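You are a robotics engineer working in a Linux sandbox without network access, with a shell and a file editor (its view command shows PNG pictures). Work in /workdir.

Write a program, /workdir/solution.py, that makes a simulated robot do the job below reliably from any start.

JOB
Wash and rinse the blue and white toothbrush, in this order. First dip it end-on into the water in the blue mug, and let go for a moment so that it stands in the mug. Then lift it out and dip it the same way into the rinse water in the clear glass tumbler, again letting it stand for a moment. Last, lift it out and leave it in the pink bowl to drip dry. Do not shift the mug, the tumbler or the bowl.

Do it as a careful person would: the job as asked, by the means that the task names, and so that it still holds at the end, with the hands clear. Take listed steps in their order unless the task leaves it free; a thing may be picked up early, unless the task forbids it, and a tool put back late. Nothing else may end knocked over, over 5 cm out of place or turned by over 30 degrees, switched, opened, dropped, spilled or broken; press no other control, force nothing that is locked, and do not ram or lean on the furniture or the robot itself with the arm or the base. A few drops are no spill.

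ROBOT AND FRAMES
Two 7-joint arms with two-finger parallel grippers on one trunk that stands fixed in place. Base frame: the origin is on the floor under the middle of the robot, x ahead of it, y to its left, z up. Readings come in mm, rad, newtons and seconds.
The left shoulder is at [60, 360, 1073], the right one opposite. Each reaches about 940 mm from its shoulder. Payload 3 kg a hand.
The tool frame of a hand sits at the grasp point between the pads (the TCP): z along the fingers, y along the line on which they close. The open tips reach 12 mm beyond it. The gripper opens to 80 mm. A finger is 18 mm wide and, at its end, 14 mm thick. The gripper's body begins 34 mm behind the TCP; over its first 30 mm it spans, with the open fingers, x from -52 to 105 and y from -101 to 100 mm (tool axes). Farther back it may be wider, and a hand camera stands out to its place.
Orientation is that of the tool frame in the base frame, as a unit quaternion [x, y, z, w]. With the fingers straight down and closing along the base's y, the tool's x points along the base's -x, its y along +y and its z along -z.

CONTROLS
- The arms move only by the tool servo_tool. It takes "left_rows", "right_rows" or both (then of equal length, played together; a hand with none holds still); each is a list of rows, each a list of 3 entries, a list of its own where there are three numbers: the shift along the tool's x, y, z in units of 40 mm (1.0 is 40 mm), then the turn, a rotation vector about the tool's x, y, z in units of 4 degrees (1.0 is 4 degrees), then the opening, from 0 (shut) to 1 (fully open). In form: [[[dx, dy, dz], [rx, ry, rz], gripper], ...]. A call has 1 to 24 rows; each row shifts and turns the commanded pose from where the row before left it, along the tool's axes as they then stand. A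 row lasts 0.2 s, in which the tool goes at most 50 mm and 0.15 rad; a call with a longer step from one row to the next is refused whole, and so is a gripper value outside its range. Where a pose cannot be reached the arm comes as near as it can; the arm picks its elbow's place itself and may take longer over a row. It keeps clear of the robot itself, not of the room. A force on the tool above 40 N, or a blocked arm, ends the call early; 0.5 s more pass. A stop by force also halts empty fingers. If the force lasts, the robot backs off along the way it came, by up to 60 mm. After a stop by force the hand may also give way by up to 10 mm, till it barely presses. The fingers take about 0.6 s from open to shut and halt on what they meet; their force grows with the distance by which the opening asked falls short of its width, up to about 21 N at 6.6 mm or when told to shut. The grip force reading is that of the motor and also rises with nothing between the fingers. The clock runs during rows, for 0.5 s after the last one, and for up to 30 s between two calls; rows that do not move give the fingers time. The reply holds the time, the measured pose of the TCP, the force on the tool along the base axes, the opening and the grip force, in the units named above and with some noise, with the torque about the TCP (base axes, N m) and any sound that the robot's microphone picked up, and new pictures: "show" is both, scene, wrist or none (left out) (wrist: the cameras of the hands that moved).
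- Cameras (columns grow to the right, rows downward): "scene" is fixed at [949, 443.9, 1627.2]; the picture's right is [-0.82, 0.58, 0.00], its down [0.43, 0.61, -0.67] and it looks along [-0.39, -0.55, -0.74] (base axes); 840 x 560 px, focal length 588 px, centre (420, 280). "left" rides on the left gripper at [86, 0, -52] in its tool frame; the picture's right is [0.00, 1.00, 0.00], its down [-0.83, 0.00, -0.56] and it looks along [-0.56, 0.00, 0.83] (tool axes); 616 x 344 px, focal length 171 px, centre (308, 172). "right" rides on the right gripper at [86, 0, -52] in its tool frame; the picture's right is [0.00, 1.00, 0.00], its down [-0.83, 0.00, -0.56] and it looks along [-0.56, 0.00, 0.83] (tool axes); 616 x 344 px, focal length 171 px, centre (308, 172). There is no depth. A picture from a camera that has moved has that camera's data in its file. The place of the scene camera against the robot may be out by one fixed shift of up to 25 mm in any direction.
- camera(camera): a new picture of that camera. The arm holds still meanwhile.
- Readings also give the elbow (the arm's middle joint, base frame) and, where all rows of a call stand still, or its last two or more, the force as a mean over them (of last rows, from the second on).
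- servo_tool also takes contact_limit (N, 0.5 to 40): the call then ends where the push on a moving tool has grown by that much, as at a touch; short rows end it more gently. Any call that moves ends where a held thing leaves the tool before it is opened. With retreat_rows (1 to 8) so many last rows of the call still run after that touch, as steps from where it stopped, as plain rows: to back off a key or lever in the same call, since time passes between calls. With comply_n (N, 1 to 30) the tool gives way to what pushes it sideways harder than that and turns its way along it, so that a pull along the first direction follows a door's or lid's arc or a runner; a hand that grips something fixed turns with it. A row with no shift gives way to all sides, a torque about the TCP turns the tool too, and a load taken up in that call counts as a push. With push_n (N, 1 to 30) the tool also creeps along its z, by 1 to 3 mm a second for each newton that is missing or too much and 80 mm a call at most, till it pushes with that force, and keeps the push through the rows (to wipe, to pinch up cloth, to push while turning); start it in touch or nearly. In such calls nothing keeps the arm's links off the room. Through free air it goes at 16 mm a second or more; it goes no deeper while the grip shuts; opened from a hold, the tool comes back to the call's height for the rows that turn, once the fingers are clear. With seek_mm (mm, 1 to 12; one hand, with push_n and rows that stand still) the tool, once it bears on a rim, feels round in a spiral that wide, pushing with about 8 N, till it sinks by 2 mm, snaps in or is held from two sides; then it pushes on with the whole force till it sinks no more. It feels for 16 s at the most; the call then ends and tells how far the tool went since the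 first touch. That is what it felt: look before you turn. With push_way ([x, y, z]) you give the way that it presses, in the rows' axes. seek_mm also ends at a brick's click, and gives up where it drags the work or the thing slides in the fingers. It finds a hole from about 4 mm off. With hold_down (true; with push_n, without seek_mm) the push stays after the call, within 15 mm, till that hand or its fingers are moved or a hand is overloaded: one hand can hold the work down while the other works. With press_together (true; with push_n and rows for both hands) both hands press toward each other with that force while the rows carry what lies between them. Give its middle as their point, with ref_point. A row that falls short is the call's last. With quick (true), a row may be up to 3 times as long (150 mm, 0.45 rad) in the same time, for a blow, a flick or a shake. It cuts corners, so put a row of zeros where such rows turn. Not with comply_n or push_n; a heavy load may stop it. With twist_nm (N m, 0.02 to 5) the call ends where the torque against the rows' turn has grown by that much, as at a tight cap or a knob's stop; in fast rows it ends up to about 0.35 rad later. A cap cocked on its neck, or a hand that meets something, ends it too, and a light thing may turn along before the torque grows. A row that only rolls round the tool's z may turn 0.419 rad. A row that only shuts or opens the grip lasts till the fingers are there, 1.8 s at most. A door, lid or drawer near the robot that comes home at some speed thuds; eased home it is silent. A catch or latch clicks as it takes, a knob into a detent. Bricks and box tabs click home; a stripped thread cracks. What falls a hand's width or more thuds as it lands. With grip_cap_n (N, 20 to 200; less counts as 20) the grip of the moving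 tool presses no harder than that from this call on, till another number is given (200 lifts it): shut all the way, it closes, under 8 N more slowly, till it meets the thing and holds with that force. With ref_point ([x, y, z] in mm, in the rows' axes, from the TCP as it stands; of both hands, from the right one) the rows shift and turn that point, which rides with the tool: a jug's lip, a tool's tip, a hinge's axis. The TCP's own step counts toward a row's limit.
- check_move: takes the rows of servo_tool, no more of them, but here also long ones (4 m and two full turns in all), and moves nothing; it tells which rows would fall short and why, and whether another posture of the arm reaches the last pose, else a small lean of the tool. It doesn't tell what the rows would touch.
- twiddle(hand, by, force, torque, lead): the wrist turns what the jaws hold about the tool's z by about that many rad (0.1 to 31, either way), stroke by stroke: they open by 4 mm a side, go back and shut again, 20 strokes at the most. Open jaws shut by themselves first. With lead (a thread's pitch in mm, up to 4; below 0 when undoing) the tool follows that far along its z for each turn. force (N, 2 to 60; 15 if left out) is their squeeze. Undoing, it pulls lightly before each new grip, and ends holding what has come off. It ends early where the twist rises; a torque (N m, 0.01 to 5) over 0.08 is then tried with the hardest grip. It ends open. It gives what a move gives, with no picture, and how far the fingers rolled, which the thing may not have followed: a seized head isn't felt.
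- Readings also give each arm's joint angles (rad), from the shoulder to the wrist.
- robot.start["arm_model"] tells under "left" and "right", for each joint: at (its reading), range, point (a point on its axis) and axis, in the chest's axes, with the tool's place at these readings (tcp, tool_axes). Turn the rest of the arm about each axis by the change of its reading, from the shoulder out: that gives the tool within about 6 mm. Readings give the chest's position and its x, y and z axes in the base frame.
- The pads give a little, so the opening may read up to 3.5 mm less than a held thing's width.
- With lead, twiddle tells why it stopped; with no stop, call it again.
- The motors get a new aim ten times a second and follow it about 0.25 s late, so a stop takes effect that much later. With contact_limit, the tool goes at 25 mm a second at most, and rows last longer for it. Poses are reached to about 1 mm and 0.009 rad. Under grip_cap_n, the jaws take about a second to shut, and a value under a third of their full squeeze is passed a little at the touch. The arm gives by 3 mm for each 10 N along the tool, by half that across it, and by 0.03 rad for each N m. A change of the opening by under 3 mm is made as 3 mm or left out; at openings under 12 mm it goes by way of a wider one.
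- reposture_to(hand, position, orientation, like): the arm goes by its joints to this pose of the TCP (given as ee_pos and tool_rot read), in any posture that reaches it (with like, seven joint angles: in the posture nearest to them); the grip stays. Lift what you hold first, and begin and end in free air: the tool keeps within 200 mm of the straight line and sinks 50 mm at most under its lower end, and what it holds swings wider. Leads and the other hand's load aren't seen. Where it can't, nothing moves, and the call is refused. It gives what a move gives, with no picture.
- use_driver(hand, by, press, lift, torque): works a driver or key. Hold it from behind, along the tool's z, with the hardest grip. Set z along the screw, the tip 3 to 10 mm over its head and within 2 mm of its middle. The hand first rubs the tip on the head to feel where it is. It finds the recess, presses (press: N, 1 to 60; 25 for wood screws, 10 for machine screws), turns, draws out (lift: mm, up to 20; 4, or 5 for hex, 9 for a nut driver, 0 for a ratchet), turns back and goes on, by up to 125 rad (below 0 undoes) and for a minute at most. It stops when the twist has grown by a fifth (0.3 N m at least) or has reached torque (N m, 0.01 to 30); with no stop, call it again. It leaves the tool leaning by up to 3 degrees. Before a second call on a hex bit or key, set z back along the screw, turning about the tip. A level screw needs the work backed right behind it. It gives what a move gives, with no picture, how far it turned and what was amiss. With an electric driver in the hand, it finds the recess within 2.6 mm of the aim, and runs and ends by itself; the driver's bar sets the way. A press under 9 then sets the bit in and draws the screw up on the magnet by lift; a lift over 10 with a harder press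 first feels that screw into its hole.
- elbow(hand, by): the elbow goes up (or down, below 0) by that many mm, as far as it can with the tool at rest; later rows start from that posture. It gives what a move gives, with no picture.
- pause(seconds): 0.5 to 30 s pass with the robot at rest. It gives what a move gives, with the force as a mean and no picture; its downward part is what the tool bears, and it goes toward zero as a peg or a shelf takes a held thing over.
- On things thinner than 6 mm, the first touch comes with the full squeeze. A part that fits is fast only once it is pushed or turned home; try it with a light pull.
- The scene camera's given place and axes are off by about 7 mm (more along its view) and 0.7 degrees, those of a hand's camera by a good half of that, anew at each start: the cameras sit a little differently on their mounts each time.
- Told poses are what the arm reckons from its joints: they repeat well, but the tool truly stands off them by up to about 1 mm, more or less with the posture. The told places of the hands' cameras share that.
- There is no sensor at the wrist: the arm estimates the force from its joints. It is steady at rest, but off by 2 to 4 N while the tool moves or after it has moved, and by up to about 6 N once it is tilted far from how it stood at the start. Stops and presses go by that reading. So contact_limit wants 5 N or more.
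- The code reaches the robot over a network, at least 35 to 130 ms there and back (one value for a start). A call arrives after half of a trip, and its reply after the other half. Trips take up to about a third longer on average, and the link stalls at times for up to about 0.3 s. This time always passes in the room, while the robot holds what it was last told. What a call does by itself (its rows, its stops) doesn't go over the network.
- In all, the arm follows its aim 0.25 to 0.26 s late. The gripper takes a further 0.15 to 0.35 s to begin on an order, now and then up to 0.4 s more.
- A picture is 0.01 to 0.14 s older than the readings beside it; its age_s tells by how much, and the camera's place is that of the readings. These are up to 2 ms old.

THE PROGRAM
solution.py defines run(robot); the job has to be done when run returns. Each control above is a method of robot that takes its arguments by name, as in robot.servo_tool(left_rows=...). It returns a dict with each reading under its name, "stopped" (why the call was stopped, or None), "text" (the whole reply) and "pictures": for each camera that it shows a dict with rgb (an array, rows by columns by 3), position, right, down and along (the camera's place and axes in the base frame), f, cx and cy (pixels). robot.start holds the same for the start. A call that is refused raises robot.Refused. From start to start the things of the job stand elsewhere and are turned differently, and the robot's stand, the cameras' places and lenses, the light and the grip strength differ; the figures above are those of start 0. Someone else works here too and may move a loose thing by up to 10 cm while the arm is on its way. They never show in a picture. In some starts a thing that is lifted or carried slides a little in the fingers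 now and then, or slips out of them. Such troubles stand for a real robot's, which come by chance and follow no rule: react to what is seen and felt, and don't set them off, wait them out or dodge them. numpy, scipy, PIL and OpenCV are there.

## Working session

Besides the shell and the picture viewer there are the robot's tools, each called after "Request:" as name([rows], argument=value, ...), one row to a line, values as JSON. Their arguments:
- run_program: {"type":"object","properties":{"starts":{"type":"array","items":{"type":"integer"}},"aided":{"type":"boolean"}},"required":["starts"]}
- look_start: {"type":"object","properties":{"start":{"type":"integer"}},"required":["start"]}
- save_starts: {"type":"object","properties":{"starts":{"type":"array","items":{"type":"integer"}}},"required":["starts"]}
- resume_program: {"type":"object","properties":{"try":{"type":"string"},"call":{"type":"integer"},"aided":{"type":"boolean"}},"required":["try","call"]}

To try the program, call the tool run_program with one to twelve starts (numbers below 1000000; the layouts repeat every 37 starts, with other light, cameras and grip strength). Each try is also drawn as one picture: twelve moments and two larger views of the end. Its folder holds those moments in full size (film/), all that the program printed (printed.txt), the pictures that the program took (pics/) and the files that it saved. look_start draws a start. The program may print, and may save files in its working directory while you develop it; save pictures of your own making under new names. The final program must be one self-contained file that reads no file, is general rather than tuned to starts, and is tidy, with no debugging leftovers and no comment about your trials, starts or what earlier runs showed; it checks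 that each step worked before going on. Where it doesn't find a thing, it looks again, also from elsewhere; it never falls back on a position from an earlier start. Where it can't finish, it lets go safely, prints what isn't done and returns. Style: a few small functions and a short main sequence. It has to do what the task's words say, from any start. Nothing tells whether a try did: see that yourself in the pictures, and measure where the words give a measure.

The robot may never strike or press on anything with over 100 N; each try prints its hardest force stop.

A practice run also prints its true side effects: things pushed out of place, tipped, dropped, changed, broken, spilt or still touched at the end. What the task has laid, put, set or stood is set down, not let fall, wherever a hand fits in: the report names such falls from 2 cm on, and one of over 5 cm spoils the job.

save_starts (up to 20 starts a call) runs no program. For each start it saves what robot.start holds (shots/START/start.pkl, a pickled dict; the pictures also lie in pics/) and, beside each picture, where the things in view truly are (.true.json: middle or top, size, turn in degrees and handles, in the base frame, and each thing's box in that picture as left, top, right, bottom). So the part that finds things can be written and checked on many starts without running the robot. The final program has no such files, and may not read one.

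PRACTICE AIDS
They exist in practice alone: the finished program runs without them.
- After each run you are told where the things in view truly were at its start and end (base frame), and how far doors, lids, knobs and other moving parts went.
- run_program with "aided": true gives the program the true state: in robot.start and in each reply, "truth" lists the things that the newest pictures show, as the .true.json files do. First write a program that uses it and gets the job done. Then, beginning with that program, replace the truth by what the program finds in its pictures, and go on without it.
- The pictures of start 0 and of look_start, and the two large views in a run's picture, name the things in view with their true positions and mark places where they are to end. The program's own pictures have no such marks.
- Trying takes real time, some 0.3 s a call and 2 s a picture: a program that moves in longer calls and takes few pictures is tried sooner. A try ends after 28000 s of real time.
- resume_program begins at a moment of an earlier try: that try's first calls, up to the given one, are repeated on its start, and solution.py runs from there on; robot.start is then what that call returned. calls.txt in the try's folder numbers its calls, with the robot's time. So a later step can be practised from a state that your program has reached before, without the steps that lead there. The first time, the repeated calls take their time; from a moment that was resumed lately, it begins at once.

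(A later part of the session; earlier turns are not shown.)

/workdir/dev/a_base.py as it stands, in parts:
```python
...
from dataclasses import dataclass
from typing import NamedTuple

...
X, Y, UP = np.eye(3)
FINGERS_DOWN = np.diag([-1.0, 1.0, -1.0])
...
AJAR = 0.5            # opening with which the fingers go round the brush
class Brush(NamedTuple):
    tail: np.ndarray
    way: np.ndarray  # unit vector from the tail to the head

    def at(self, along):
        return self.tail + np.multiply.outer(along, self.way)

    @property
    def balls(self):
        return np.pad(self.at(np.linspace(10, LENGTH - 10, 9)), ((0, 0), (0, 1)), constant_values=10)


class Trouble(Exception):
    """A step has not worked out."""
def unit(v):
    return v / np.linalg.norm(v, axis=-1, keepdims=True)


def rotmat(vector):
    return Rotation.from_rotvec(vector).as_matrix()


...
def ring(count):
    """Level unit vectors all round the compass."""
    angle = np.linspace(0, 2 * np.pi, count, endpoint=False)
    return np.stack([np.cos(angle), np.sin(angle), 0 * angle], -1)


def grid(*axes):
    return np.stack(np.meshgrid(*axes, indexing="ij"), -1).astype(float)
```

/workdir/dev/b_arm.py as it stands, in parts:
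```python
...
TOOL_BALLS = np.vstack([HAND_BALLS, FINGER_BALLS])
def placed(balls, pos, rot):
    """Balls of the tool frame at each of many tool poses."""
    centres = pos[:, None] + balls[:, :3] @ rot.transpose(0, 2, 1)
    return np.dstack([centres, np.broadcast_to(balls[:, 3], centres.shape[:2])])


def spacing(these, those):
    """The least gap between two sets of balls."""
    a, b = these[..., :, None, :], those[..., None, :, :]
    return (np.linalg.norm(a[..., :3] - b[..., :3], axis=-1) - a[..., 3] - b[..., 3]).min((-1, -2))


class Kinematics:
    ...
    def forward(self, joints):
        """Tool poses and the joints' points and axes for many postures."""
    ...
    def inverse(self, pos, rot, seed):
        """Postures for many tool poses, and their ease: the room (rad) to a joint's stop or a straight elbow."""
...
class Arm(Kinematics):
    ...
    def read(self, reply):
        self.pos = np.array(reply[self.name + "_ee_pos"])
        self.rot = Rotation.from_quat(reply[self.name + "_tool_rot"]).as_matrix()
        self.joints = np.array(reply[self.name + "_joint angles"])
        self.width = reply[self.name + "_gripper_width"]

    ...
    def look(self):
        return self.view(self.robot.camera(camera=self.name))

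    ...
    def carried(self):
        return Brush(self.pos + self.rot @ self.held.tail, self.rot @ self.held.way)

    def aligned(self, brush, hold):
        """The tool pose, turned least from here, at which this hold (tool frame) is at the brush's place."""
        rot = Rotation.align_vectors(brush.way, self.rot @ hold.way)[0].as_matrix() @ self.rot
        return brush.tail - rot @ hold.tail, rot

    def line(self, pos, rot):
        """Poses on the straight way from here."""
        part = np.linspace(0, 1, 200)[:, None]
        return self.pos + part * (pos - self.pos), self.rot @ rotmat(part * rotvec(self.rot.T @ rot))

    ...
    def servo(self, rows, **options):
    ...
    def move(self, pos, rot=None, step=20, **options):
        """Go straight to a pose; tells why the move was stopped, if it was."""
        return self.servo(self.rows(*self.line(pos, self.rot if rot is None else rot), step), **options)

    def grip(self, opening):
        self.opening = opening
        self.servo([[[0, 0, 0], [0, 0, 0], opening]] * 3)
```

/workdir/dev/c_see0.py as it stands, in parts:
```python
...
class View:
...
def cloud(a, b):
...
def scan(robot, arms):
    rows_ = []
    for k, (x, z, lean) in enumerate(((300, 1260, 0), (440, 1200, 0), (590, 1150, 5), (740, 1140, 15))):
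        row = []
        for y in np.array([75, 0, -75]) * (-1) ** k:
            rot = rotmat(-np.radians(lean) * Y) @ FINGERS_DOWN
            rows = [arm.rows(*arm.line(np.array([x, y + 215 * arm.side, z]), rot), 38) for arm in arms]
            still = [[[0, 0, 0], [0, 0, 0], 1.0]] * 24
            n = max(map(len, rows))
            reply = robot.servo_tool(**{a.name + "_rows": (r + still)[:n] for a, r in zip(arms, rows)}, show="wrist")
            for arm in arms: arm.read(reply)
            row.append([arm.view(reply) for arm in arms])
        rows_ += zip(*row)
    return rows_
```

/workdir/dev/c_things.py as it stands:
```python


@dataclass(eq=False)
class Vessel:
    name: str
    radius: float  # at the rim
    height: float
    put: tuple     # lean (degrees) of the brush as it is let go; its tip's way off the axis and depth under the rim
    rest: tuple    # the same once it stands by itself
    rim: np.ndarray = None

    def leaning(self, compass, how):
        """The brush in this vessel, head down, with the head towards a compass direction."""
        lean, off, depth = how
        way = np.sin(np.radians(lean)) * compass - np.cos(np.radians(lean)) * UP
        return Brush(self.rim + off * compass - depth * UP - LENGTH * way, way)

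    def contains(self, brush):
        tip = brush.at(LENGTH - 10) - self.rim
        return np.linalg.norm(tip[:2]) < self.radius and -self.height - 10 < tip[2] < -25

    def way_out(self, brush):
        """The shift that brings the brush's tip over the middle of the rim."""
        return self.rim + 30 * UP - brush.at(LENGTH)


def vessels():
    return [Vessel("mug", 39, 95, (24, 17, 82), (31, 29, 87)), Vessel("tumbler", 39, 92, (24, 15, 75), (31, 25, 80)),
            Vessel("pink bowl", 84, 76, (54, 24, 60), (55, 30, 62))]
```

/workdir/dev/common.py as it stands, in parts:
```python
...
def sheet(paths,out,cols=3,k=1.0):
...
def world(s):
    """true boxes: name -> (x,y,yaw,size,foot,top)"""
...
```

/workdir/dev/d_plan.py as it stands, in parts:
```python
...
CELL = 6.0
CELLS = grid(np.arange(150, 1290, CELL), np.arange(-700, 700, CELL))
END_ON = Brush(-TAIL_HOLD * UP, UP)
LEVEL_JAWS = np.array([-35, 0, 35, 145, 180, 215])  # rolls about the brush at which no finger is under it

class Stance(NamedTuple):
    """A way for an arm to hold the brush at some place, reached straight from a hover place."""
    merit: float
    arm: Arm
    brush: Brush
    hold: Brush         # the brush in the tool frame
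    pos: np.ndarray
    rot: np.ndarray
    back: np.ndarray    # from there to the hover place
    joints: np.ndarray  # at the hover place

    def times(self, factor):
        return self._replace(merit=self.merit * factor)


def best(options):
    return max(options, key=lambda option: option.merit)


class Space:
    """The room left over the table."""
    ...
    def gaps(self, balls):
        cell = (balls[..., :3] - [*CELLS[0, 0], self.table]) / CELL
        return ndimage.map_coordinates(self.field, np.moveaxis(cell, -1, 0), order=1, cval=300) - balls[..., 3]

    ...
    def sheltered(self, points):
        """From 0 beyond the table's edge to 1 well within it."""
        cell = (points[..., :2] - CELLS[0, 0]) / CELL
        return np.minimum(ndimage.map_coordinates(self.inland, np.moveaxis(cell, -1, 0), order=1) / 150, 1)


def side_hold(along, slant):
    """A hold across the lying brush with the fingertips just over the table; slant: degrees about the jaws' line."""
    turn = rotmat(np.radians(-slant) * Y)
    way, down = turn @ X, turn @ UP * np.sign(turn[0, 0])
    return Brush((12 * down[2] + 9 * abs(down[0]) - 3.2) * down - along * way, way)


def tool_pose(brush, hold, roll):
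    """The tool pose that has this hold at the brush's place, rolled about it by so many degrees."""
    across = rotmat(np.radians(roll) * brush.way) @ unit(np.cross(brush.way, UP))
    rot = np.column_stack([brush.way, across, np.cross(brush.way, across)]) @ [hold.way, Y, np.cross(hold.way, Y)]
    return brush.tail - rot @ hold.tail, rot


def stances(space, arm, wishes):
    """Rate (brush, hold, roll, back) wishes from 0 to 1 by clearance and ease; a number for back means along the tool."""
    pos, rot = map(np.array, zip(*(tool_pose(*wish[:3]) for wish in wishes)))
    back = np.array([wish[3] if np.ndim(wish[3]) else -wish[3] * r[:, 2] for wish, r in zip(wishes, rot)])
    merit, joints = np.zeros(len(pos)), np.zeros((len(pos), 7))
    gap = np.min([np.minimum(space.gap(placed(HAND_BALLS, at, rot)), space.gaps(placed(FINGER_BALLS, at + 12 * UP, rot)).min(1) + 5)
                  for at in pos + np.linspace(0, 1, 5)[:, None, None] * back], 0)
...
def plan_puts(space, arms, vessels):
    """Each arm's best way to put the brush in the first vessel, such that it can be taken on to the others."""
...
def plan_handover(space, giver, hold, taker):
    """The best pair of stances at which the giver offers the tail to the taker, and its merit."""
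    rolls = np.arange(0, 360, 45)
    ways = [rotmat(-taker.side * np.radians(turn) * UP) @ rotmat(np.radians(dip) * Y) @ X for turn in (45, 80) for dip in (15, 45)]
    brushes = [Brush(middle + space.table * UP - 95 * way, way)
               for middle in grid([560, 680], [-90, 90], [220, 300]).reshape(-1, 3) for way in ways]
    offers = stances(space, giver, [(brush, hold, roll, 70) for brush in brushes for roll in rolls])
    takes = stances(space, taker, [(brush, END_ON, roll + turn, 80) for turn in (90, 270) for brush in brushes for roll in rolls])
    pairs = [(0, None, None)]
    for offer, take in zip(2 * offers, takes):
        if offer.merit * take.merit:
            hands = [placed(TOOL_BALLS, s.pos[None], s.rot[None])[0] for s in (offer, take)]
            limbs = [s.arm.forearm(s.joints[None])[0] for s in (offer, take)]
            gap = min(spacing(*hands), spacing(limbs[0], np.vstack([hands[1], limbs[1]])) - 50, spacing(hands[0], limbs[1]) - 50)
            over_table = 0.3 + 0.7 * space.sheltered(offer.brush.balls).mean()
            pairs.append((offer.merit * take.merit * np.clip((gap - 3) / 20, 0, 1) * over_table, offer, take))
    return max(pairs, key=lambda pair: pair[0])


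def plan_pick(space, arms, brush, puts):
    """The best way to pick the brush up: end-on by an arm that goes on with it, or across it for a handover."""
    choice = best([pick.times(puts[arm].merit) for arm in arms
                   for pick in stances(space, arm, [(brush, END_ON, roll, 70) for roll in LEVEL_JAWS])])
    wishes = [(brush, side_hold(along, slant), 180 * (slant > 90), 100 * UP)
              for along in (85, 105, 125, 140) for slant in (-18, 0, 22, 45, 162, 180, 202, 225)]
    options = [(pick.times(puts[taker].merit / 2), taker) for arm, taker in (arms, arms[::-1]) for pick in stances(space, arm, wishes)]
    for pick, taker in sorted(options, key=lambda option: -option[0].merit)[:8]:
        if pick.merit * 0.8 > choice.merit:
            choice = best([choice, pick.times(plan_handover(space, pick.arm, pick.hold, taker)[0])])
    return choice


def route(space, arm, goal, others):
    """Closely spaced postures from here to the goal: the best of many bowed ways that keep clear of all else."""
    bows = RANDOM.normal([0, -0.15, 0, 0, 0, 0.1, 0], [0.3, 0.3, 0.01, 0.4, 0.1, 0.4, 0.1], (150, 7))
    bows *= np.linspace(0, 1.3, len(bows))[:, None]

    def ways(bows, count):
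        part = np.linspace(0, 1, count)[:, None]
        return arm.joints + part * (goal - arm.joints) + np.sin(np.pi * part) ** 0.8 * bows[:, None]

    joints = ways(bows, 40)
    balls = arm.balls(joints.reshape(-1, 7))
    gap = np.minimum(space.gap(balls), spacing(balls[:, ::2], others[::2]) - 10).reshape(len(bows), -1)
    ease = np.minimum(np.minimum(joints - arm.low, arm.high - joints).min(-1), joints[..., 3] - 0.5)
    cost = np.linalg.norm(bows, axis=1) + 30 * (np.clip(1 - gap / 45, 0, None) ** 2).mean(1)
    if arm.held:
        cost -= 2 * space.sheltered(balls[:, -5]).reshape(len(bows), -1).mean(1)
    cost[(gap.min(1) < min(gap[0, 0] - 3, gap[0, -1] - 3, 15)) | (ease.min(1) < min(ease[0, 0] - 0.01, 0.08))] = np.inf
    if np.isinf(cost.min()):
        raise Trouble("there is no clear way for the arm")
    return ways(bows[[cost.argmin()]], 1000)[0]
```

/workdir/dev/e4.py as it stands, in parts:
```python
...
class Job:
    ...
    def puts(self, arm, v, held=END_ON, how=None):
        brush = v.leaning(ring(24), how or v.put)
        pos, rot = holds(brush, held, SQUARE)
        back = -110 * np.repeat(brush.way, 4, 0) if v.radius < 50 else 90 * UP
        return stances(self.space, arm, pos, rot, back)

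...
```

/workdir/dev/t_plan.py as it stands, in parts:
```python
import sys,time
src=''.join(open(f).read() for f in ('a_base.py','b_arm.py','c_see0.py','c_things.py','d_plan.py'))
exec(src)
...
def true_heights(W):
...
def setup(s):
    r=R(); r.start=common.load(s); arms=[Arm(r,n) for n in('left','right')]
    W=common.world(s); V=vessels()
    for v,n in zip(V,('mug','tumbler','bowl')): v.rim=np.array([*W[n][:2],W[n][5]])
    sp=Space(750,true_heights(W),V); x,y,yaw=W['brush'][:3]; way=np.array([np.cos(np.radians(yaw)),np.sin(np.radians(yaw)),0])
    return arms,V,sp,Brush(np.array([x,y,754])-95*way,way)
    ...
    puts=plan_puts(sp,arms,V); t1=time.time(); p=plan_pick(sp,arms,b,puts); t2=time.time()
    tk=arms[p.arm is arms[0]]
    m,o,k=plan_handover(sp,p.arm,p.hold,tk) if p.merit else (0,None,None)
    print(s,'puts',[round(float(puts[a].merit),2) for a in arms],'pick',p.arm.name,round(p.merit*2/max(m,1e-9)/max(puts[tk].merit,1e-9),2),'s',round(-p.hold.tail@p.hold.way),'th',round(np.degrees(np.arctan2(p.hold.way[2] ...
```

```bash
cd /workdir/dev; cat > t_draw.py <<'EOF'
from t_plan import *
ims=[]
for s in map(int,sys.argv[1:]):
    arms,V,sp,b=setup(s); H=true_heights(common.world(s))
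    im=cv2.resize(cv2.applyColorMap(np.clip((H-690)/350*255,0,255).astype('u1'),cv2.COLORMAP_TURBO),None,fx=3,fy=3,interpolation=0)
    P=lambda p:tuple(((p[:2]-CELLS[0,0])/CELL*3+1).astype(int)[::-1].tolist())
    cv2.line(im,P(b.at(0)),P(b.at(190)),(255,255,255),5); cv2.line(im,P(b.at(24)),P(b.at(95)),(128,0,0),5)
    im=np.ascontiguousarray(im[50:450,100:600][::-1,::-1]); cv2.putText(im,str(s),(5,390),0,1,(255,255,255),2); ims.append(im[...,::-1])
    print(s,b.tail.round(),b.way.round(2),[v.rim[:2].round() for v in V])
common.sheet(ims,'z.jpg',3)
EOF
python3 t_draw.py 0 4 26 30 21 31
```

```text
0 [622. 283. 754.] [ 0.07 -1.    0.  ] [array([616.,  16.]), array([728., 218.]), array([ 835., -180.])]
4 [767. -86. 754.] [0.33 0.95 0.  ] [array([576., -24.]), array([605., 137.]), array([ 835., -230.])]
26 [582. -22. 754.] [0. 1. 0.] [array([ 634., -165.]), array([677., 116.]), array([ 835., -280.])]
30 [615.  49. 754.] [-0.09  1.    0.  ] [array([880.,  69.]), array([691., 221.]), array([ 835., -230.])]
21 [709.  22. 754.] [0. 1. 0.] [array([820., -29.]), array([800., 110.]), array([ 835., -280.])]
31 [777. 192. 754.] [-1.   -0.03  0.  ] [array([641., -37.]), array([690., 278.]), array([ 835., -180.])]
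```

View /workdir/dev/z.jpg

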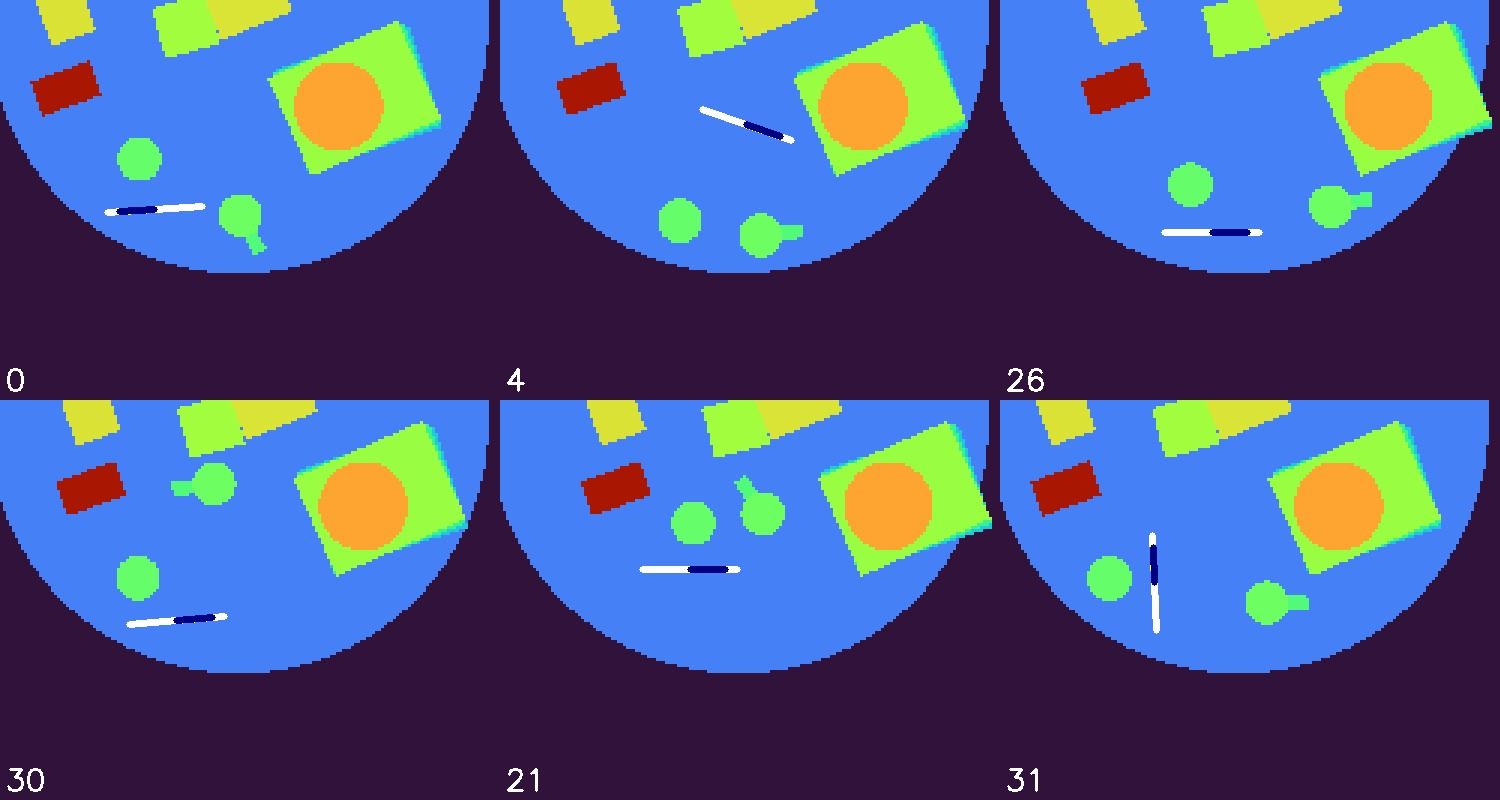

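```bash
cd /workdir/dev; cat > t_ho.py <<'EOF'
from t_plan import *
arms,V,sp,b=setup(2); g,t=arms if sys.argv[1]=='l' else arms[::-1]
for s in (75,90,105,125,145):
    print(s,[round(float(plan_handover(sp,g,side_hold(s,th),t)[0]),2) for th in (-18,0,22,45,135,162,180,202,225)],flush=True)
EOF
export OMP_NUM_THREADS=1; (python3 t_ho.py l > /tmp/a.txt 2>&1 &) ; python3 t_ho.py r > /tmp/b.txt 2>&1; sleep 5; cat /tmp/a.txt /tmp/b.txt
```

```text
75 [0.81, 0.27, 0.0, 0.0, 0.0, 0.0, 0.0, 0.2, 0.8]
90 [0.81, 0.55, 0.0, 0.0, 0.0, 0.0, 0.0, 0.73, 0.8]
105 [0.8, 0.83, 0.0, 0.0, 0.0, 0.0, 0.0, 0.8, 0.8]
125 [0.8, 0.83, 0.63, 0.0, 0.0, 0.0, 0.51, 0.8, 0.81]
145 [0.8, 0.83, 0.86, 0.18, 0.0, 0.0, 0.8, 0.8, 0.78]
75 [0.83, 0.28, 0.0, 0.0, 0.0, 0.0, 0.0, 0.2, 0.79]
90 [0.82, 0.56, 0.0, 0.0, 0.0, 0.0, 0.0, 0.73, 0.8]
105 [0.82, 0.85, 0.0, 0.0, 0.0, 0.0, 0.0, 0.79, 0.8]
125 [0.82, 0.85, 0.64, 0.0, 0.0, 0.0, 0.51, 0.79, 0.77]
145 [0.82, 0.85, 0.88, 0.19, 0.0, 0.0, 0.8, 0.79, 0.77]
```

```bash
cd /workdir/dev; python3 - <<'EOF'
s=open('d_plan.py').read()
i=s.index('def plan_pick'); j=s.index('def route')
s=s[:i]+'''def plan_pick(space, arms, brush, puts):
    """The best way to pick the brush up: end-on by an arm that goes on with it, or across it for a handover.

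    Where room is short the jaws come down askew, and swivel the brush as they shut."""
    wishes, factors = [], []
    for along, slant in SIDE_HOLDS:
        for skew in (0, -20, 20, -38, 38):
            way = rotmat(np.radians(skew) * UP) @ brush.way
            swivelled = Brush(brush.at(along) - along * way, way)
            if not skew or space.gaps(swivelled.balls).min() > 5:
                wishes.append((swivelled, side_hold(along, slant), 180 * (slant > 90), 100 * UP))
                factors.append(0.5 * (1 - abs(skew) / 100) * (1 - abs(along - 105) / 300) * (1 - abs((slant + 90) % 180 - 90) / 300))
    options = []
    for arm, other in (arms, arms[::-1]):
        options += [pick.times(puts[arm].merit) for pick in stances(space, arm, [(brush, END_ON, roll, 70) for roll in LEVEL_JAWS])]
        options += map(Stance.times, stances(space, arm, wishes), puts[other].merit * np.array(factors))
    return best(options)


'''+s[j:]
s=s.replace('''

class Stance(''','''# Holds across the brush (mm from its tail, slant of the hand) that leave the other hand room at the tail.
SIDE_HOLDS = [(along, slant) for slant, first in ((-18, 80), (0, 105), (22, 140), (180, 140), (202, 100), (225, 80))
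              for along in range(first, 146, 20)]


class Stance(''',1)
open('d_plan.py','w').write(s)
s=open('t_plan.py').read()
i=s.index("    tk=arms[")
s=s[:i]+'''    tk=arms[p.arm is arms[0]]
    print(s,p.arm.name,round(p.merit*2/max(puts[tk].merit,1e-9),2),'s',round(-p.hold.tail@p.hold.way),'th',round(np.degrees(np.arctan2(p.hold.way[2],p.hold.way[0]))),'skew',round(np.degrees(np.arccos(min(1,p.brush.way@b.way)))),end=' | moved: ')
    rng=np.random.default_rng(s); out=[]
    for _ in range(40):
        d=rng.normal(size=3)*[1,1,0]; d=unit(d)*rng.uniform(40,100); b2=Brush(b.tail+d,b.way)
        if sp.gaps(b2.balls).min()>8 and sp.sheltered(b2.balls).min()>0.05 and len(out)<10: out.append(round(plan_pick(sp,arms,b2,puts).merit*2/.8,2))
    print(*sorted(out)[:4],flush=True)
'''
open('t_plan.py','w').write(s)
EOF
export OMP_NUM_THREADS=1; (python3 t_plan.py $(seq 0 2 36) > /tmp/a.txt 2>&1 &) ; python3 t_plan.py $(seq 1 2 36) > /tmp/b.txt 2>&1; sleep 15; cat /tmp/a.txt /tmp/b.txt | sort -n
```

```text
0 left 0.5 s 120 th -158 skew 20 | moved: 0.0 0.0 0.11 0.17
1 right 0.93 s 105 th 0 skew 0 | moved: 0.27 0.28 0.39 0.55
2 right 0.85 s 140 th 180 skew 0 | moved: 0.32 0.44 0.45 0.48
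3 right 0.97 s 105 th 0 skew 0 | moved: 0.97 0.97 1.04 1.04
4 left 0.42 s 120 th -18 skew 38 | moved: 0.0 0.19 0.46 0.53
5 right 0.98 s 105 th 0 skew 0 | moved: 0.62 0.8 0.8 0.92
6 right 0.99 s 105 th 0 skew 0 | moved: 0.88 0.91 0.96 1.0
7 right 0.49 s 140 th 180 skew 0 | moved: 0.11 0.28 0.41 0.73
8 right 0.99 s 105 th 0 skew 0 | moved: 0.99 1.05 1.06 1.06
9 left 0.79 s 140 th -158 skew 0 | moved: 0.38 0.39 0.53 0.57
10 right 0.93 s 105 th 0 skew 0 | moved: 0.17 0.21 0.24 0.25
11 right 0.96 s 105 th 0 skew 0 | moved: 0.9 0.9 0.96 0.96
12 right 0.7 s 105 th 0 skew 20 | moved: 0.0 0.74 0.74 0.75
13 right 0.98 s 105 th 0 skew 0 | moved: 0.0 0.48 0.6 0.77
14 right 0.96 s 105 th 0 skew 0 | moved: 0.04 0.08 0.55 0.59
15 right 0.99 s 105 th 0 skew 0 | moved: 0.72 0.85 0.96 0.96
16 right 0.97 s 105 th 0 skew 0 | moved: 0.0 0.06 0.23 0.68
17 right 0.94 s 105 th 0 skew 0 | moved: 0.86 0.9 0.9 0.91
18 left 0.64 s 120 th -158 skew 20 | moved: 0.07 0.23 0.5 0.51
19 right 0.88 s 125 th 0 skew 0 | moved: 0.25 0.34 0.49 0.65
20 left 0.99 s 105 th 0 skew 0 | moved: 0.0 0.59 0.64 0.68
21 left 0.53 s 140 th -18 skew 20 | moved: 0.0 0.17 0.66 0.69
22 left 0.99 s 105 th 0 skew 0 | moved: 0.0 0.04 0.18 0.25
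23 left 0.99 s 105 th 0 skew 0 | moved: 0.58 0.61 0.76 0.91
24 right 0.99 s 105 th 0 skew 0 | moved: 0.85 0.89 0.95 0.98
25 right 0.82 s 140 th 180 skew 0 | moved: 0.04 0.19 0.22 0.35
26 right 0.2 s 140 th -158 skew 38 | moved: 0.25 0.25 0.46 0.57
27 right 0.77 s 145 th 0 skew 0 | moved: 0.0 0.27 0.28 0.36
28 left 0.95 s 105 th 0 skew 0 | moved: 0.0 0.36 0.61 0.84
29 right 0.86 s 140 th 180 skew 0 | moved: 0.34 0.36 0.75 0.8
30 left 0.06 s 140 th -135 skew 38 | moved: 0.15 0.15 0.64 0.65
31 right 0.49 s 140 th -18 skew 20 | moved: 0.0 0.0 0.61 0.63
32 right 0.97 s 105 th 0 skew 0 | moved: 0.64 0.65 0.7 0.74
33 left 0.82 s 145 th 0 skew 0 | moved: 0.26 0.99 1.03 1.06
34 right 0.77 s 100 th -158 skew 0 | moved: 0.6 0.65 0.91 0.92
35 left 0.97 s 105 th 0 skew 0 | moved: 0.8 1.02 1.02 1.02
36 left 0.95 s 105 th 0 skew 0 | moved: 0.26 0.88 0.92 1.03
```

```bash
cd /workdir/dev; python3 - <<'EOF'
s=open('d_plan.py').read()
i=s.index('def plan_pick'); j=s.index('def route')
s=s[:i]+'''def plan_pick(space, arms, brush, puts):
    """The best way to pick the brush up: end-on by an arm that goes on with it, else across it.

    Where room is short the jaws come down askew and swivel the brush as they shut, or take it anywhere to move it."""
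    wishes, factors = [], []
    for along, slant, skew in product(range(20, 170, 20), (-18, 0, 22, 45, 180, 202, 225), (0, -20, 20, -38, 38)):
        way = rotmat(np.radians(skew) * UP) @ brush.way
        swivelled, hold = Brush(brush.at(along) - along * way, way), side_hold(along, slant)
        if not skew or space.gaps(swivelled.balls).min() > 5:
            wishes.append((swivelled, hold, 180 * (slant > 90), 100 * UP))
            strain = abs(skew) / 100 + abs(along - 105) / 300 + abs((slant + 90) % 180 - 90) / 300
            factors.append((0.5 if tail_room(hold) > 15 else 0.15) * (1 - strain))
    options = []
    for arm, other in (arms, arms[::-1]):
        options += [pick.times(puts[arm].merit) for pick in stances(space, arm, [(brush, END_ON, roll, 70) for roll in LEVEL_JAWS])]
        options += map(Stance.times, stances(space, arm, wishes), (puts[other].merit + 0.05) * np.array(factors))
    return best(options)._replace(brush=brush)


def plan_relay(space, arm):
    """The best way to lay the held brush down where there is room to pick it up anew."""
    middles = grid(np.arange(500, 760, 30), np.arange(-240, 300, 30), [space.table + 5]).reshape(-1, 3)
    brushes = [Brush(middle - 95 * way, way) for middle in middles for way in ring(8)]
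    balls = np.array([brush.balls for brush in brushes])
    room = np.minimum(space.gaps(balls[:, 3:]).min(1), 130) * np.minimum(space.sheltered(balls).min(1), 0.4)
    roomy = room.argsort()[-60:]
    wishes = [(brushes[i], arm.held, 180 * (arm.held.way[0] < 0), 100 * UP) for i in roomy]
    return best(map(Stance.times, stances(space, arm, wishes), room[roomy]))


'''+s[j:]
i=s.index('# Holds across'); j=s.index('\n\nclass Stance')
s=s[:i]+s[j:]
s=s.replace('''def tool_pose(brush, hold, roll):
    """The tool pose that has this hold at the brush's place, rolled about it by so many degrees."""
    across = rotmat(np.radians(roll) * brush.way) @ unit(np.cross(brush.way, UP))
    rot = np.column_stack([brush.way, across, np.cross(brush.way, across)]) @ [hold.way, Y, np.cross(hold.way, Y)]
    return brush.tail - rot @ hold.tail, rot
''','''def tool_pose(brush, hold, roll):
    """The tool pose that has this hold at the brush's place, rolled about it by so many degrees."""
    across, jaws = rotmat(np.radians(roll) * brush.way) @ unit(np.cross(brush.way, UP)), unit(Y - hold.way[1] * hold.way)
    rot = np.column_stack([brush.way, across, np.cross(brush.way, across)]) @ [hold.way, jaws, np.cross(hold.way, jaws)]
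    return brush.tail - rot @ hold.tail, rot


def tail_room(hold):
    """The gap between a hand with this hold and another that takes the tail end-on."""
    poses = [tool_pose(Brush(0 * X, X), *how) for how in ((hold, 0), (END_ON, 90), (END_ON, 270))]
    hands = placed(TOOL_BALLS, *map(np.array, zip(*poses)))
    return spacing(hands[0], hands[1:]).max()
''')
s=s.replace('''    return max(options, key=lambda option: option.merit)''','''    return max(options, key=lambda option: option.merit)''')
s=s.replace('"""The best pair of stances at which the giver offers the tail to the taker, and its merit."""','"""The best pair of stances at which the giver offers the tail to the taker."""')
s=s.replace("pairs = [(0, None, None)]","pairs = [(offers[0].times(0), takes[0])]")
s=s.replace("pairs.append((offer.merit * take.merit * np.clip((gap - 3) / 20, 0, 1) * over_table, offer, take))","pairs.append((offer.times(take.merit * np.clip((gap - 3) / 20, 0, 1) * over_table), take))")
s=s.replace("key=lambda pair: pair[0])","key=lambda pair: pair[0].merit)")
open('d_plan.py','w').write(s)
s=open('a_base.py').read()
s=s.replace('from typing','from itertools import product\nfrom typing')
s=s.replace('''    @property
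    def balls''','''    def within(self, pos, rot):
        """The same in the frame of a tool with this pose."""
        return Brush((self.tail - pos) @ rot, self.way @ rot)

    @property
    def balls''')
open('a_base.py','w').write(s)
s=open('t_plan.py').read()
s=s.replace("end=' | moved: ')","'room',round(tail_room(p.hold)),end=' | moved: ')\n    if tail_room(p.hold)<=15:\n        p.arm.held=p.hold; r=plan_relay(sp,p.arm); print('relay',r.merit,r.brush,plan_pick(sp,arms,r.brush,puts).merit)")
open('t_plan.py','w').write(s)
EOF
cat > f_job.py <<'EOF'


# ---------------------------------------------------------------- the job

class Job:
    def __init__(self, robot):
        self.robot = robot
        self.arms = [Arm(robot, "left"), Arm(robot, "right")]
        self.vessels = vessels()
        self.space = None
        self.brush = None   # where it was last seen lying or standing
        self.left_in = None  # the vessel in which it was last let go

    def other(self, arm):
        return self.arms[arm is self.arms[0]]

    def holder(self):
        return next((arm for arm in self.arms if arm.held), None)

    def travel(self, arm, joints, end):
        other = self.other(arm)
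        others = other.balls(other.joints[None])[0]
        if self.brush and not self.holder():
            others = np.vstack([others, self.brush.balls])
        pos, rot = arm.forward(route(self.space, arm, joints, others))[:2]
        part = np.linspace(0, 1, len(pos))[:, None]
        stop = arm.servo(arm.rows(pos + (1 - part) * (arm.pos - pos[0]) + part * (end - pos[-1]), rot, 36))
        if stop or np.linalg.norm(arm.pos - end) > 15:
            raise Trouble(f"the {arm.name} arm has not arrived ({stop})")

    def hover(self, stance):
        if stance.merit <= 0:
            raise Trouble("the place is out of reach or too cramped")
        self.travel(stance.arm, stance.joints, stance.pos + stance.back)

    def park(self, arm):
        place = np.array([400, 400 * arm.side, 1260])
        if np.linalg.norm(arm.pos - place) > 20:
            self.travel(arm, arm.inverse(place[None], FINGERS_DOWN[None], np.r_[arm.REST[:6], 0])[0][0], place)

    def survey(self):
        """Look the table over: the clutter, the vessels and, unless a hand has it, the brush."""
        for arm in self.arms if self.space else ():
            self.park(arm)
        rows = scan(self.robot, self.arms)
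        views = [view for row in rows for view in row]
        table, heights = relief([cloud(*pair) for row in rows for pair in zip(row, row[1:])])
        for vessel in self.vessels:
            vessel.rim = find_vessel(views, vessel, table)
        self.space = Space(table, heights, self.vessels)
        if not self.holder():
            self.brush = search_brush(views, table, self.vessels)

    def grasp(self, stance, loose):
        """Close in on the brush by sight and shut the fingers on it."""
        arm, views = stance.arm, []
        arm.opening = AJAR
        self.hover(stance)
        try:
            for left in (0.6, 0.3, 0):
                views.append(arm.look())
                self.brush = fit_brush(views, self.brush, loose)
                pos, rot = arm.aligned(self.brush, stance.brush.within(stance.pos, stance.rot))
                arm.creep(pos + left * stance.back, rot)
            arm.grip(0)
            if not 4 < arm.width < 20:
                raise Trouble("the fingers have missed the brush")
        except Trouble:
            arm.grip(AJAR)
            arm.move(arm.pos + stance.back)
            raise
        arm.held = stance.hold

    def inspect(self, arm):
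        """See how the brush really sits in the fingers."""
        view = arm.look()
        arm.held = fit_brush([view], arm.carried(), (arm.rot * [5, 1, 5]).T).within(arm.pos, arm.rot)
        return view

    def pick(self, vessels):
        stance = plan_pick(self.space, self.arms, self.brush, plan_puts(self.space, self.arms, vessels))
        arm, inside = stance.arm, [vessel for vessel in self.vessels if vessel.contains(self.brush)]
        self.park(self.other(arm))
        self.grasp(stance, np.diag([6, 6, 4 if inside else 1.5]))
        arm.move(arm.pos + (inside[0].way_out(self.brush) if inside else 100 * UP), step=12)
        self.left_in = None
        self.inspect(arm)

    def hand_over(self, giver):
        offer, take = plan_handover(self.space, giver, giver.held, self.other(giver))
        self.hover(offer)
        giver.move(offer.pos, offer.rot)
        self.inspect(giver)
        self.brush = giver.carried()
        self.grasp(take, 4 * np.eye(3))
        giver.release(offer.back)
        take.arm.move(take.arm.pos + take.back)
        self.park(giver)

    def relay(self, arm):
        stance = plan_relay(self.space, arm)
        self.hover(stance)
        arm.creep(stance.pos, stance.rot)
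        self.brush = arm.carried()
        arm.release(stance.back)

    def put(self, arm, vessels):
        """Stand the brush in the first of these vessels and draw the hand away."""
        vessel, stance = vessels[0], plan_puts(self.space, self.arms, vessels)[arm]
        self.hover(stance)
        check_vessel([self.inspect(arm)], vessel)
        pos, rot = arm.aligned(stance.brush, arm.held)
        arm.move(pos + stance.back, rot)
        try:
            arm.creep(pos, rot)
        except Trouble:
            arm.move(pos + stance.back)
            raise
        self.left_in = vessel
        views = [arm.release(-40 * rot[:, 2]) or arm.look()]
        arm.move(arm.pos - 35 * rot[:, 2])
        self.robot.pause(seconds=2)
        self.brush = standing_brush(views + [arm.look()], vessel)

    def stand(self, vessels):
        """Take the next step towards the brush standing in the first of these vessels."""
        arm = self.holder()
        if not arm:
            self.pick(vessels)
        elif arm.held.way[2] > 0.9:
            self.put(arm, vessels)
        elif tail_room(arm.held) > 8:
            self.hand_over(arm)
        else:
            self.relay(arm)

    def achieve(self, vessels):
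        """Get the brush to stand in the first of these vessels, with a fresh look at the table after each mishap."""
        unsure = self.space is None
        for _ in range(16):
            try:
                if unsure:
                    self.survey()
                unsure = False
                if self.left_in is vessels[0] and vessels[0].contains(self.brush):
                    return True
                self.stand(vessels)
            except Trouble as trouble:
                print(f"On the way to the {vessels[0].name}: {trouble}.")
                unsure = True
        return False


def run(robot):
    job = Job(robot)
    for i, vessel in enumerate(job.vessels):
        if not job.achieve(job.vessels[i:]):
            print("NOT DONE", vessel.name)
            break
    for arm in job.arms:
        job.park(arm)
EOF
python3 - <<'EOF'
s=open('/workdir/dev/b_arm.py').read()
s=s.replace('''    def grip(self, opening):''','''    def creep(self, pos, rot):
        """Go slowly to a pose; a touch may end the move just before it."""
        self.move(pos, rot, step=12, contact_limit=8)
        if np.linalg.norm(self.pos - pos) > 8:
            raise Trouble(f"the {self.name} hand has met something on its way")

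    def release(self, back):
        self.held = None
        self.grip(AJAR)
        self.move(self.pos + back)

    def grip(self, opening):''')
open('/workdir/dev/b_arm.py','w').write(s)
s=open('/workdir/dev/c_see0.py').read()
s=s.replace("np.array([x, y + 215 * arm.side, z])","np.array([x, y + 215 * arm.side, z + 130 * bool(arm.held)])")
s=s.replace('''            still = [[[0, 0, 0], [0, 0, 0], 1.0]] * 24
''','')
s=s.replace("(r + still)[:n]","(r + [[[0, 0, 0], [0, 0, 0], a.opening]] * 24)[:n]")
open('/workdir/dev/c_see0.py','w').write(s)
EOF
cat > z_stub.py <<'EOF'


def find_vessel(views, vessel, table):
    t = DEV.T[vessel.name]; rim = np.array([*t['centre'][:2], t['foot_top_z'][1]])
    if vessel.name == 'mug': rim[:2] -= 18.5 * np.array([np.cos(np.radians(t['yaw'])), np.sin(np.radians(t['yaw']))])
    return rim
def check_vessel(views, vessel):
    if np.linalg.norm(find_vessel(views, vessel, 750) - vessel.rim) > 5: raise Trouble('vessel moved')
def search_brush(views, table, vessels):
    b = true_brush(DEV.T['toothbrush'])
    if b.tail[2] < 700: raise Trouble('on the floor')
    return b
def fit_brush(views, guess, loose):
    b = true_brush(DEV.T['toothbrush'])
    if np.linalg.norm(b.at(60) - guess.at(60)) > 25: raise Trouble('brush not where it was')
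    return b
def standing_brush(views, vessel): return true_brush(DEV.T['toothbrush'])
EOF
cat > z_dev.py <<'EOF'


import pickle, time, traceback
from scipy.optimize import least_squares
def true_brush(t):
    h, c, yaw = np.array(t['handles'][0]), np.array(t['centre']), np.radians(t['yaw'])
    def fr(x): return Rotation.from_euler('ZYX', [x[2], x[0], x[1]]).as_matrix()
    def res(x):
        R = fr(x)
        return np.r_[(R @ [38, 0, 4] - (c - h)) / .5, (np.degrees(np.arccos(np.clip(R[2, 2], -1, 1))) - t['tilt']) / .4, (x[2] - yaw) / .006,
                     (184 * abs(R[2, 0]) + 6 + 11 * np.hypot(R[2, 1], R[2, 2]) ** 2 - np.diff(t['foot_top_z'])[0]) / 4]
    p0 = -np.arcsin(np.clip((c - h)[2] / 38.2, -1, 1))
    x = min((least_squares(res, [p0, r, yaw]) for r in (.1, 1.6, -1.6, 3)), key=lambda r: r.cost).x
    R = fr(x); p = (h + c - R @ [38, 0, 4]) / 2
    return Brush(p - 57 * R[:, 0], R[:, 0])
class DEV:
    T = {}; log = []; n = 0; lines = []
def say(*a):
    DEV.lines.append(' '.join(map(str, a)))
class Spy:
    def __init__(s, robot):
        s._r = robot; s.start = robot.start; s.Refused = robot.Refused; s.note(robot.start, 'start')
    def note(s, r, name):
        for t in r.get('truth') or []:
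            o = DEV.T.get(t['name'])
            if o and t['name'] != 'toothbrush' and np.linalg.norm(np.subtract(o['centre'], t['centre'])) > 1.9: print(DEV.n, 'MOVED', t['name'], o['centre'], t['centre'])
            DEV.T[t['name']] = t
        b = [t for t in r.get('truth') or [] if t['name'] == 'toothbrush']
        say(DEV.n, name, r.get('clock'), r.get('stopped'), *[(np.round(r[h + '_ee_pos']).tolist(), r[h + '_gripper_width']) for h in ('left', 'right') if h + '_ee_pos' in r],
            *[(t['handles'][0], t['yaw'], t['tilt'], t['foot_top_z']) for t in b])
        if r.get('stopped'): print(DEV.n, 'STOP', r['stopped'])
        if 'sound' in r['text'].lower() or 'thud' in r['text'].lower(): say('   TEXT', r['text'][:600])
    def __getattr__(s, name):
        def call(**k):
            r = getattr(s._r, name)(**k); DEV.n += 1; s.note(r, name); return r
        return call
_vinit = View.__init__
def _init(self, picture, arm=None):
    _vinit(self, picture, arm)
    self.meta = dict(sum=int(picture['rgb'].sum()), place=self.place, axes=self.axes, f=self.f, centre=self.centre, n=DEV.n, T=dict(DEV.T),
                     arm=arm and dict(name=arm.name, pos=arm.pos, rot=arm.rot, width=arm.width, held=arm.held and tuple(arm.held), shift=arm.camera_shift))
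View.__init__ = _init
def plain(a):
    if isinstance(a, Brush): return ('brush', tuple(a))
    if isinstance(a, Vessel): return ('vessel', a.name, a.rim)
    if isinstance(a, View): return ('view', a.meta)
    if isinstance(a, list): return [plain(x) for x in a]
    return a
def spy(name):
    f = globals()[name]
    def g(*a, **k):
        if DEV.depth: return f(*a, **k)
        e = dict(fn=name, args=[plain(x) for x in a], n=DEV.n, stage=DEV.stage, out=None, T=dict(DEV.T)); DEV.log.append(e); DEV.depth += 1
        try: out = f(*a, **k)
        finally: DEV.depth -= 1
        e['out'] = plain(out)
        if isinstance(out, Brush) and 'toothbrush' in DEV.T:
            t = true_brush(DEV.T['toothbrush']); err = [(out.at(s) - t.at(s)).round(1) for s in (22, 100, 190)]; say('   ', name, DEV.stage, 'err', *err)
            if np.linalg.norm(err[0]) > 5 or np.linalg.norm(err[2]) > 18: print(DEV.n, 'ERR', name, DEV.stage, *err)
        return out
    globals()[name] = g
DEV.depth = 0; DEV.stage = ''
for _n in ('find_vessel', 'check_vessel', 'search_brush', 'fit_brush', 'standing_brush'): spy(_n)
def stage(name):
    f = getattr(Job, name)
    def g(self, *a):
        old = DEV.stage; DEV.stage = old + '/' + name; say('==', DEV.stage, *[(x.arm.name, round(float(x.merit), 2), x.pos.round(), x.hold.tail.round(), x.hold.way.round(2)) for x in a if isinstance(x, Stance)])
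        try: return f(self, *a)
        except Trouble: print(DEV.n, 'in', DEV.stage) if not old else 0; raise
        finally: DEV.stage = old
    setattr(Job, name, g)
for _n in ('survey', 'grasp', 'inspect', 'pick', 'hand_over', 'relay', 'put', 'hover', 'park'): stage(_n)
_relief = relief
def relief(c):
    out = _relief(c); DEV.log.append(dict(fn='relief', out=out, n=DEV.n)); return out
_run = run
def run(robot):
    try: _run(Spy(robot))
    except Exception: print(traceback.format_exc()[-700:])
    pickle.dump(DEV.log, open('log.pkl', 'wb')); open('trace.txt', 'w').write('\n'.join(DEV.lines))
EOF
cat a_base.py b_arm.py c_see0.py c_things.py d_plan.py f_job.py z_stub.py z_dev.py > ../solution.py; python3 -c "import sys; sys.path.insert(0,'..'); import solution"; export OMP_NUM_THREADS=1; python3 t_plan.py 0 4 26 30 31
```

```text
0 left 0.51 s 120 th -158 skew 0 room 50 | moved: 0.1 0.13 0.15 0.22
4 left 0.41 s 120 th -18 skew 0 room 60 | moved: 0.0 0.18 0.44 0.54
26 left 0.24 s 160 th -18 skew 0 room 95 | moved: 0.34 0.46 0.48 0.63
30 right 0.27 s 60 th 180 skew 0 room -25 | moved: relay 51.39988599051439 Brush(tail=array([ 590., -125.,  755.]), way=array([6.123234e-17, 1.000000e+00, 0.000000e+00])) 0.38683042423841313
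0.22 0.35 0.67 0.68
31 right 0.62 s 160 th -158 skew 0 room 78 | moved: 0.15 0.17 0.62 0.65
```

```bash
cd /workdir/dev; sed -i 's/product(range(20, 170, 20)/product(range(25, 150, 20)/' d_plan.py; cat a_base.py b_arm.py c_see0.py c_things.py d_plan.py f_job.py z_stub.py z_dev.py > ../solution.py
```

```text
(no output)
```

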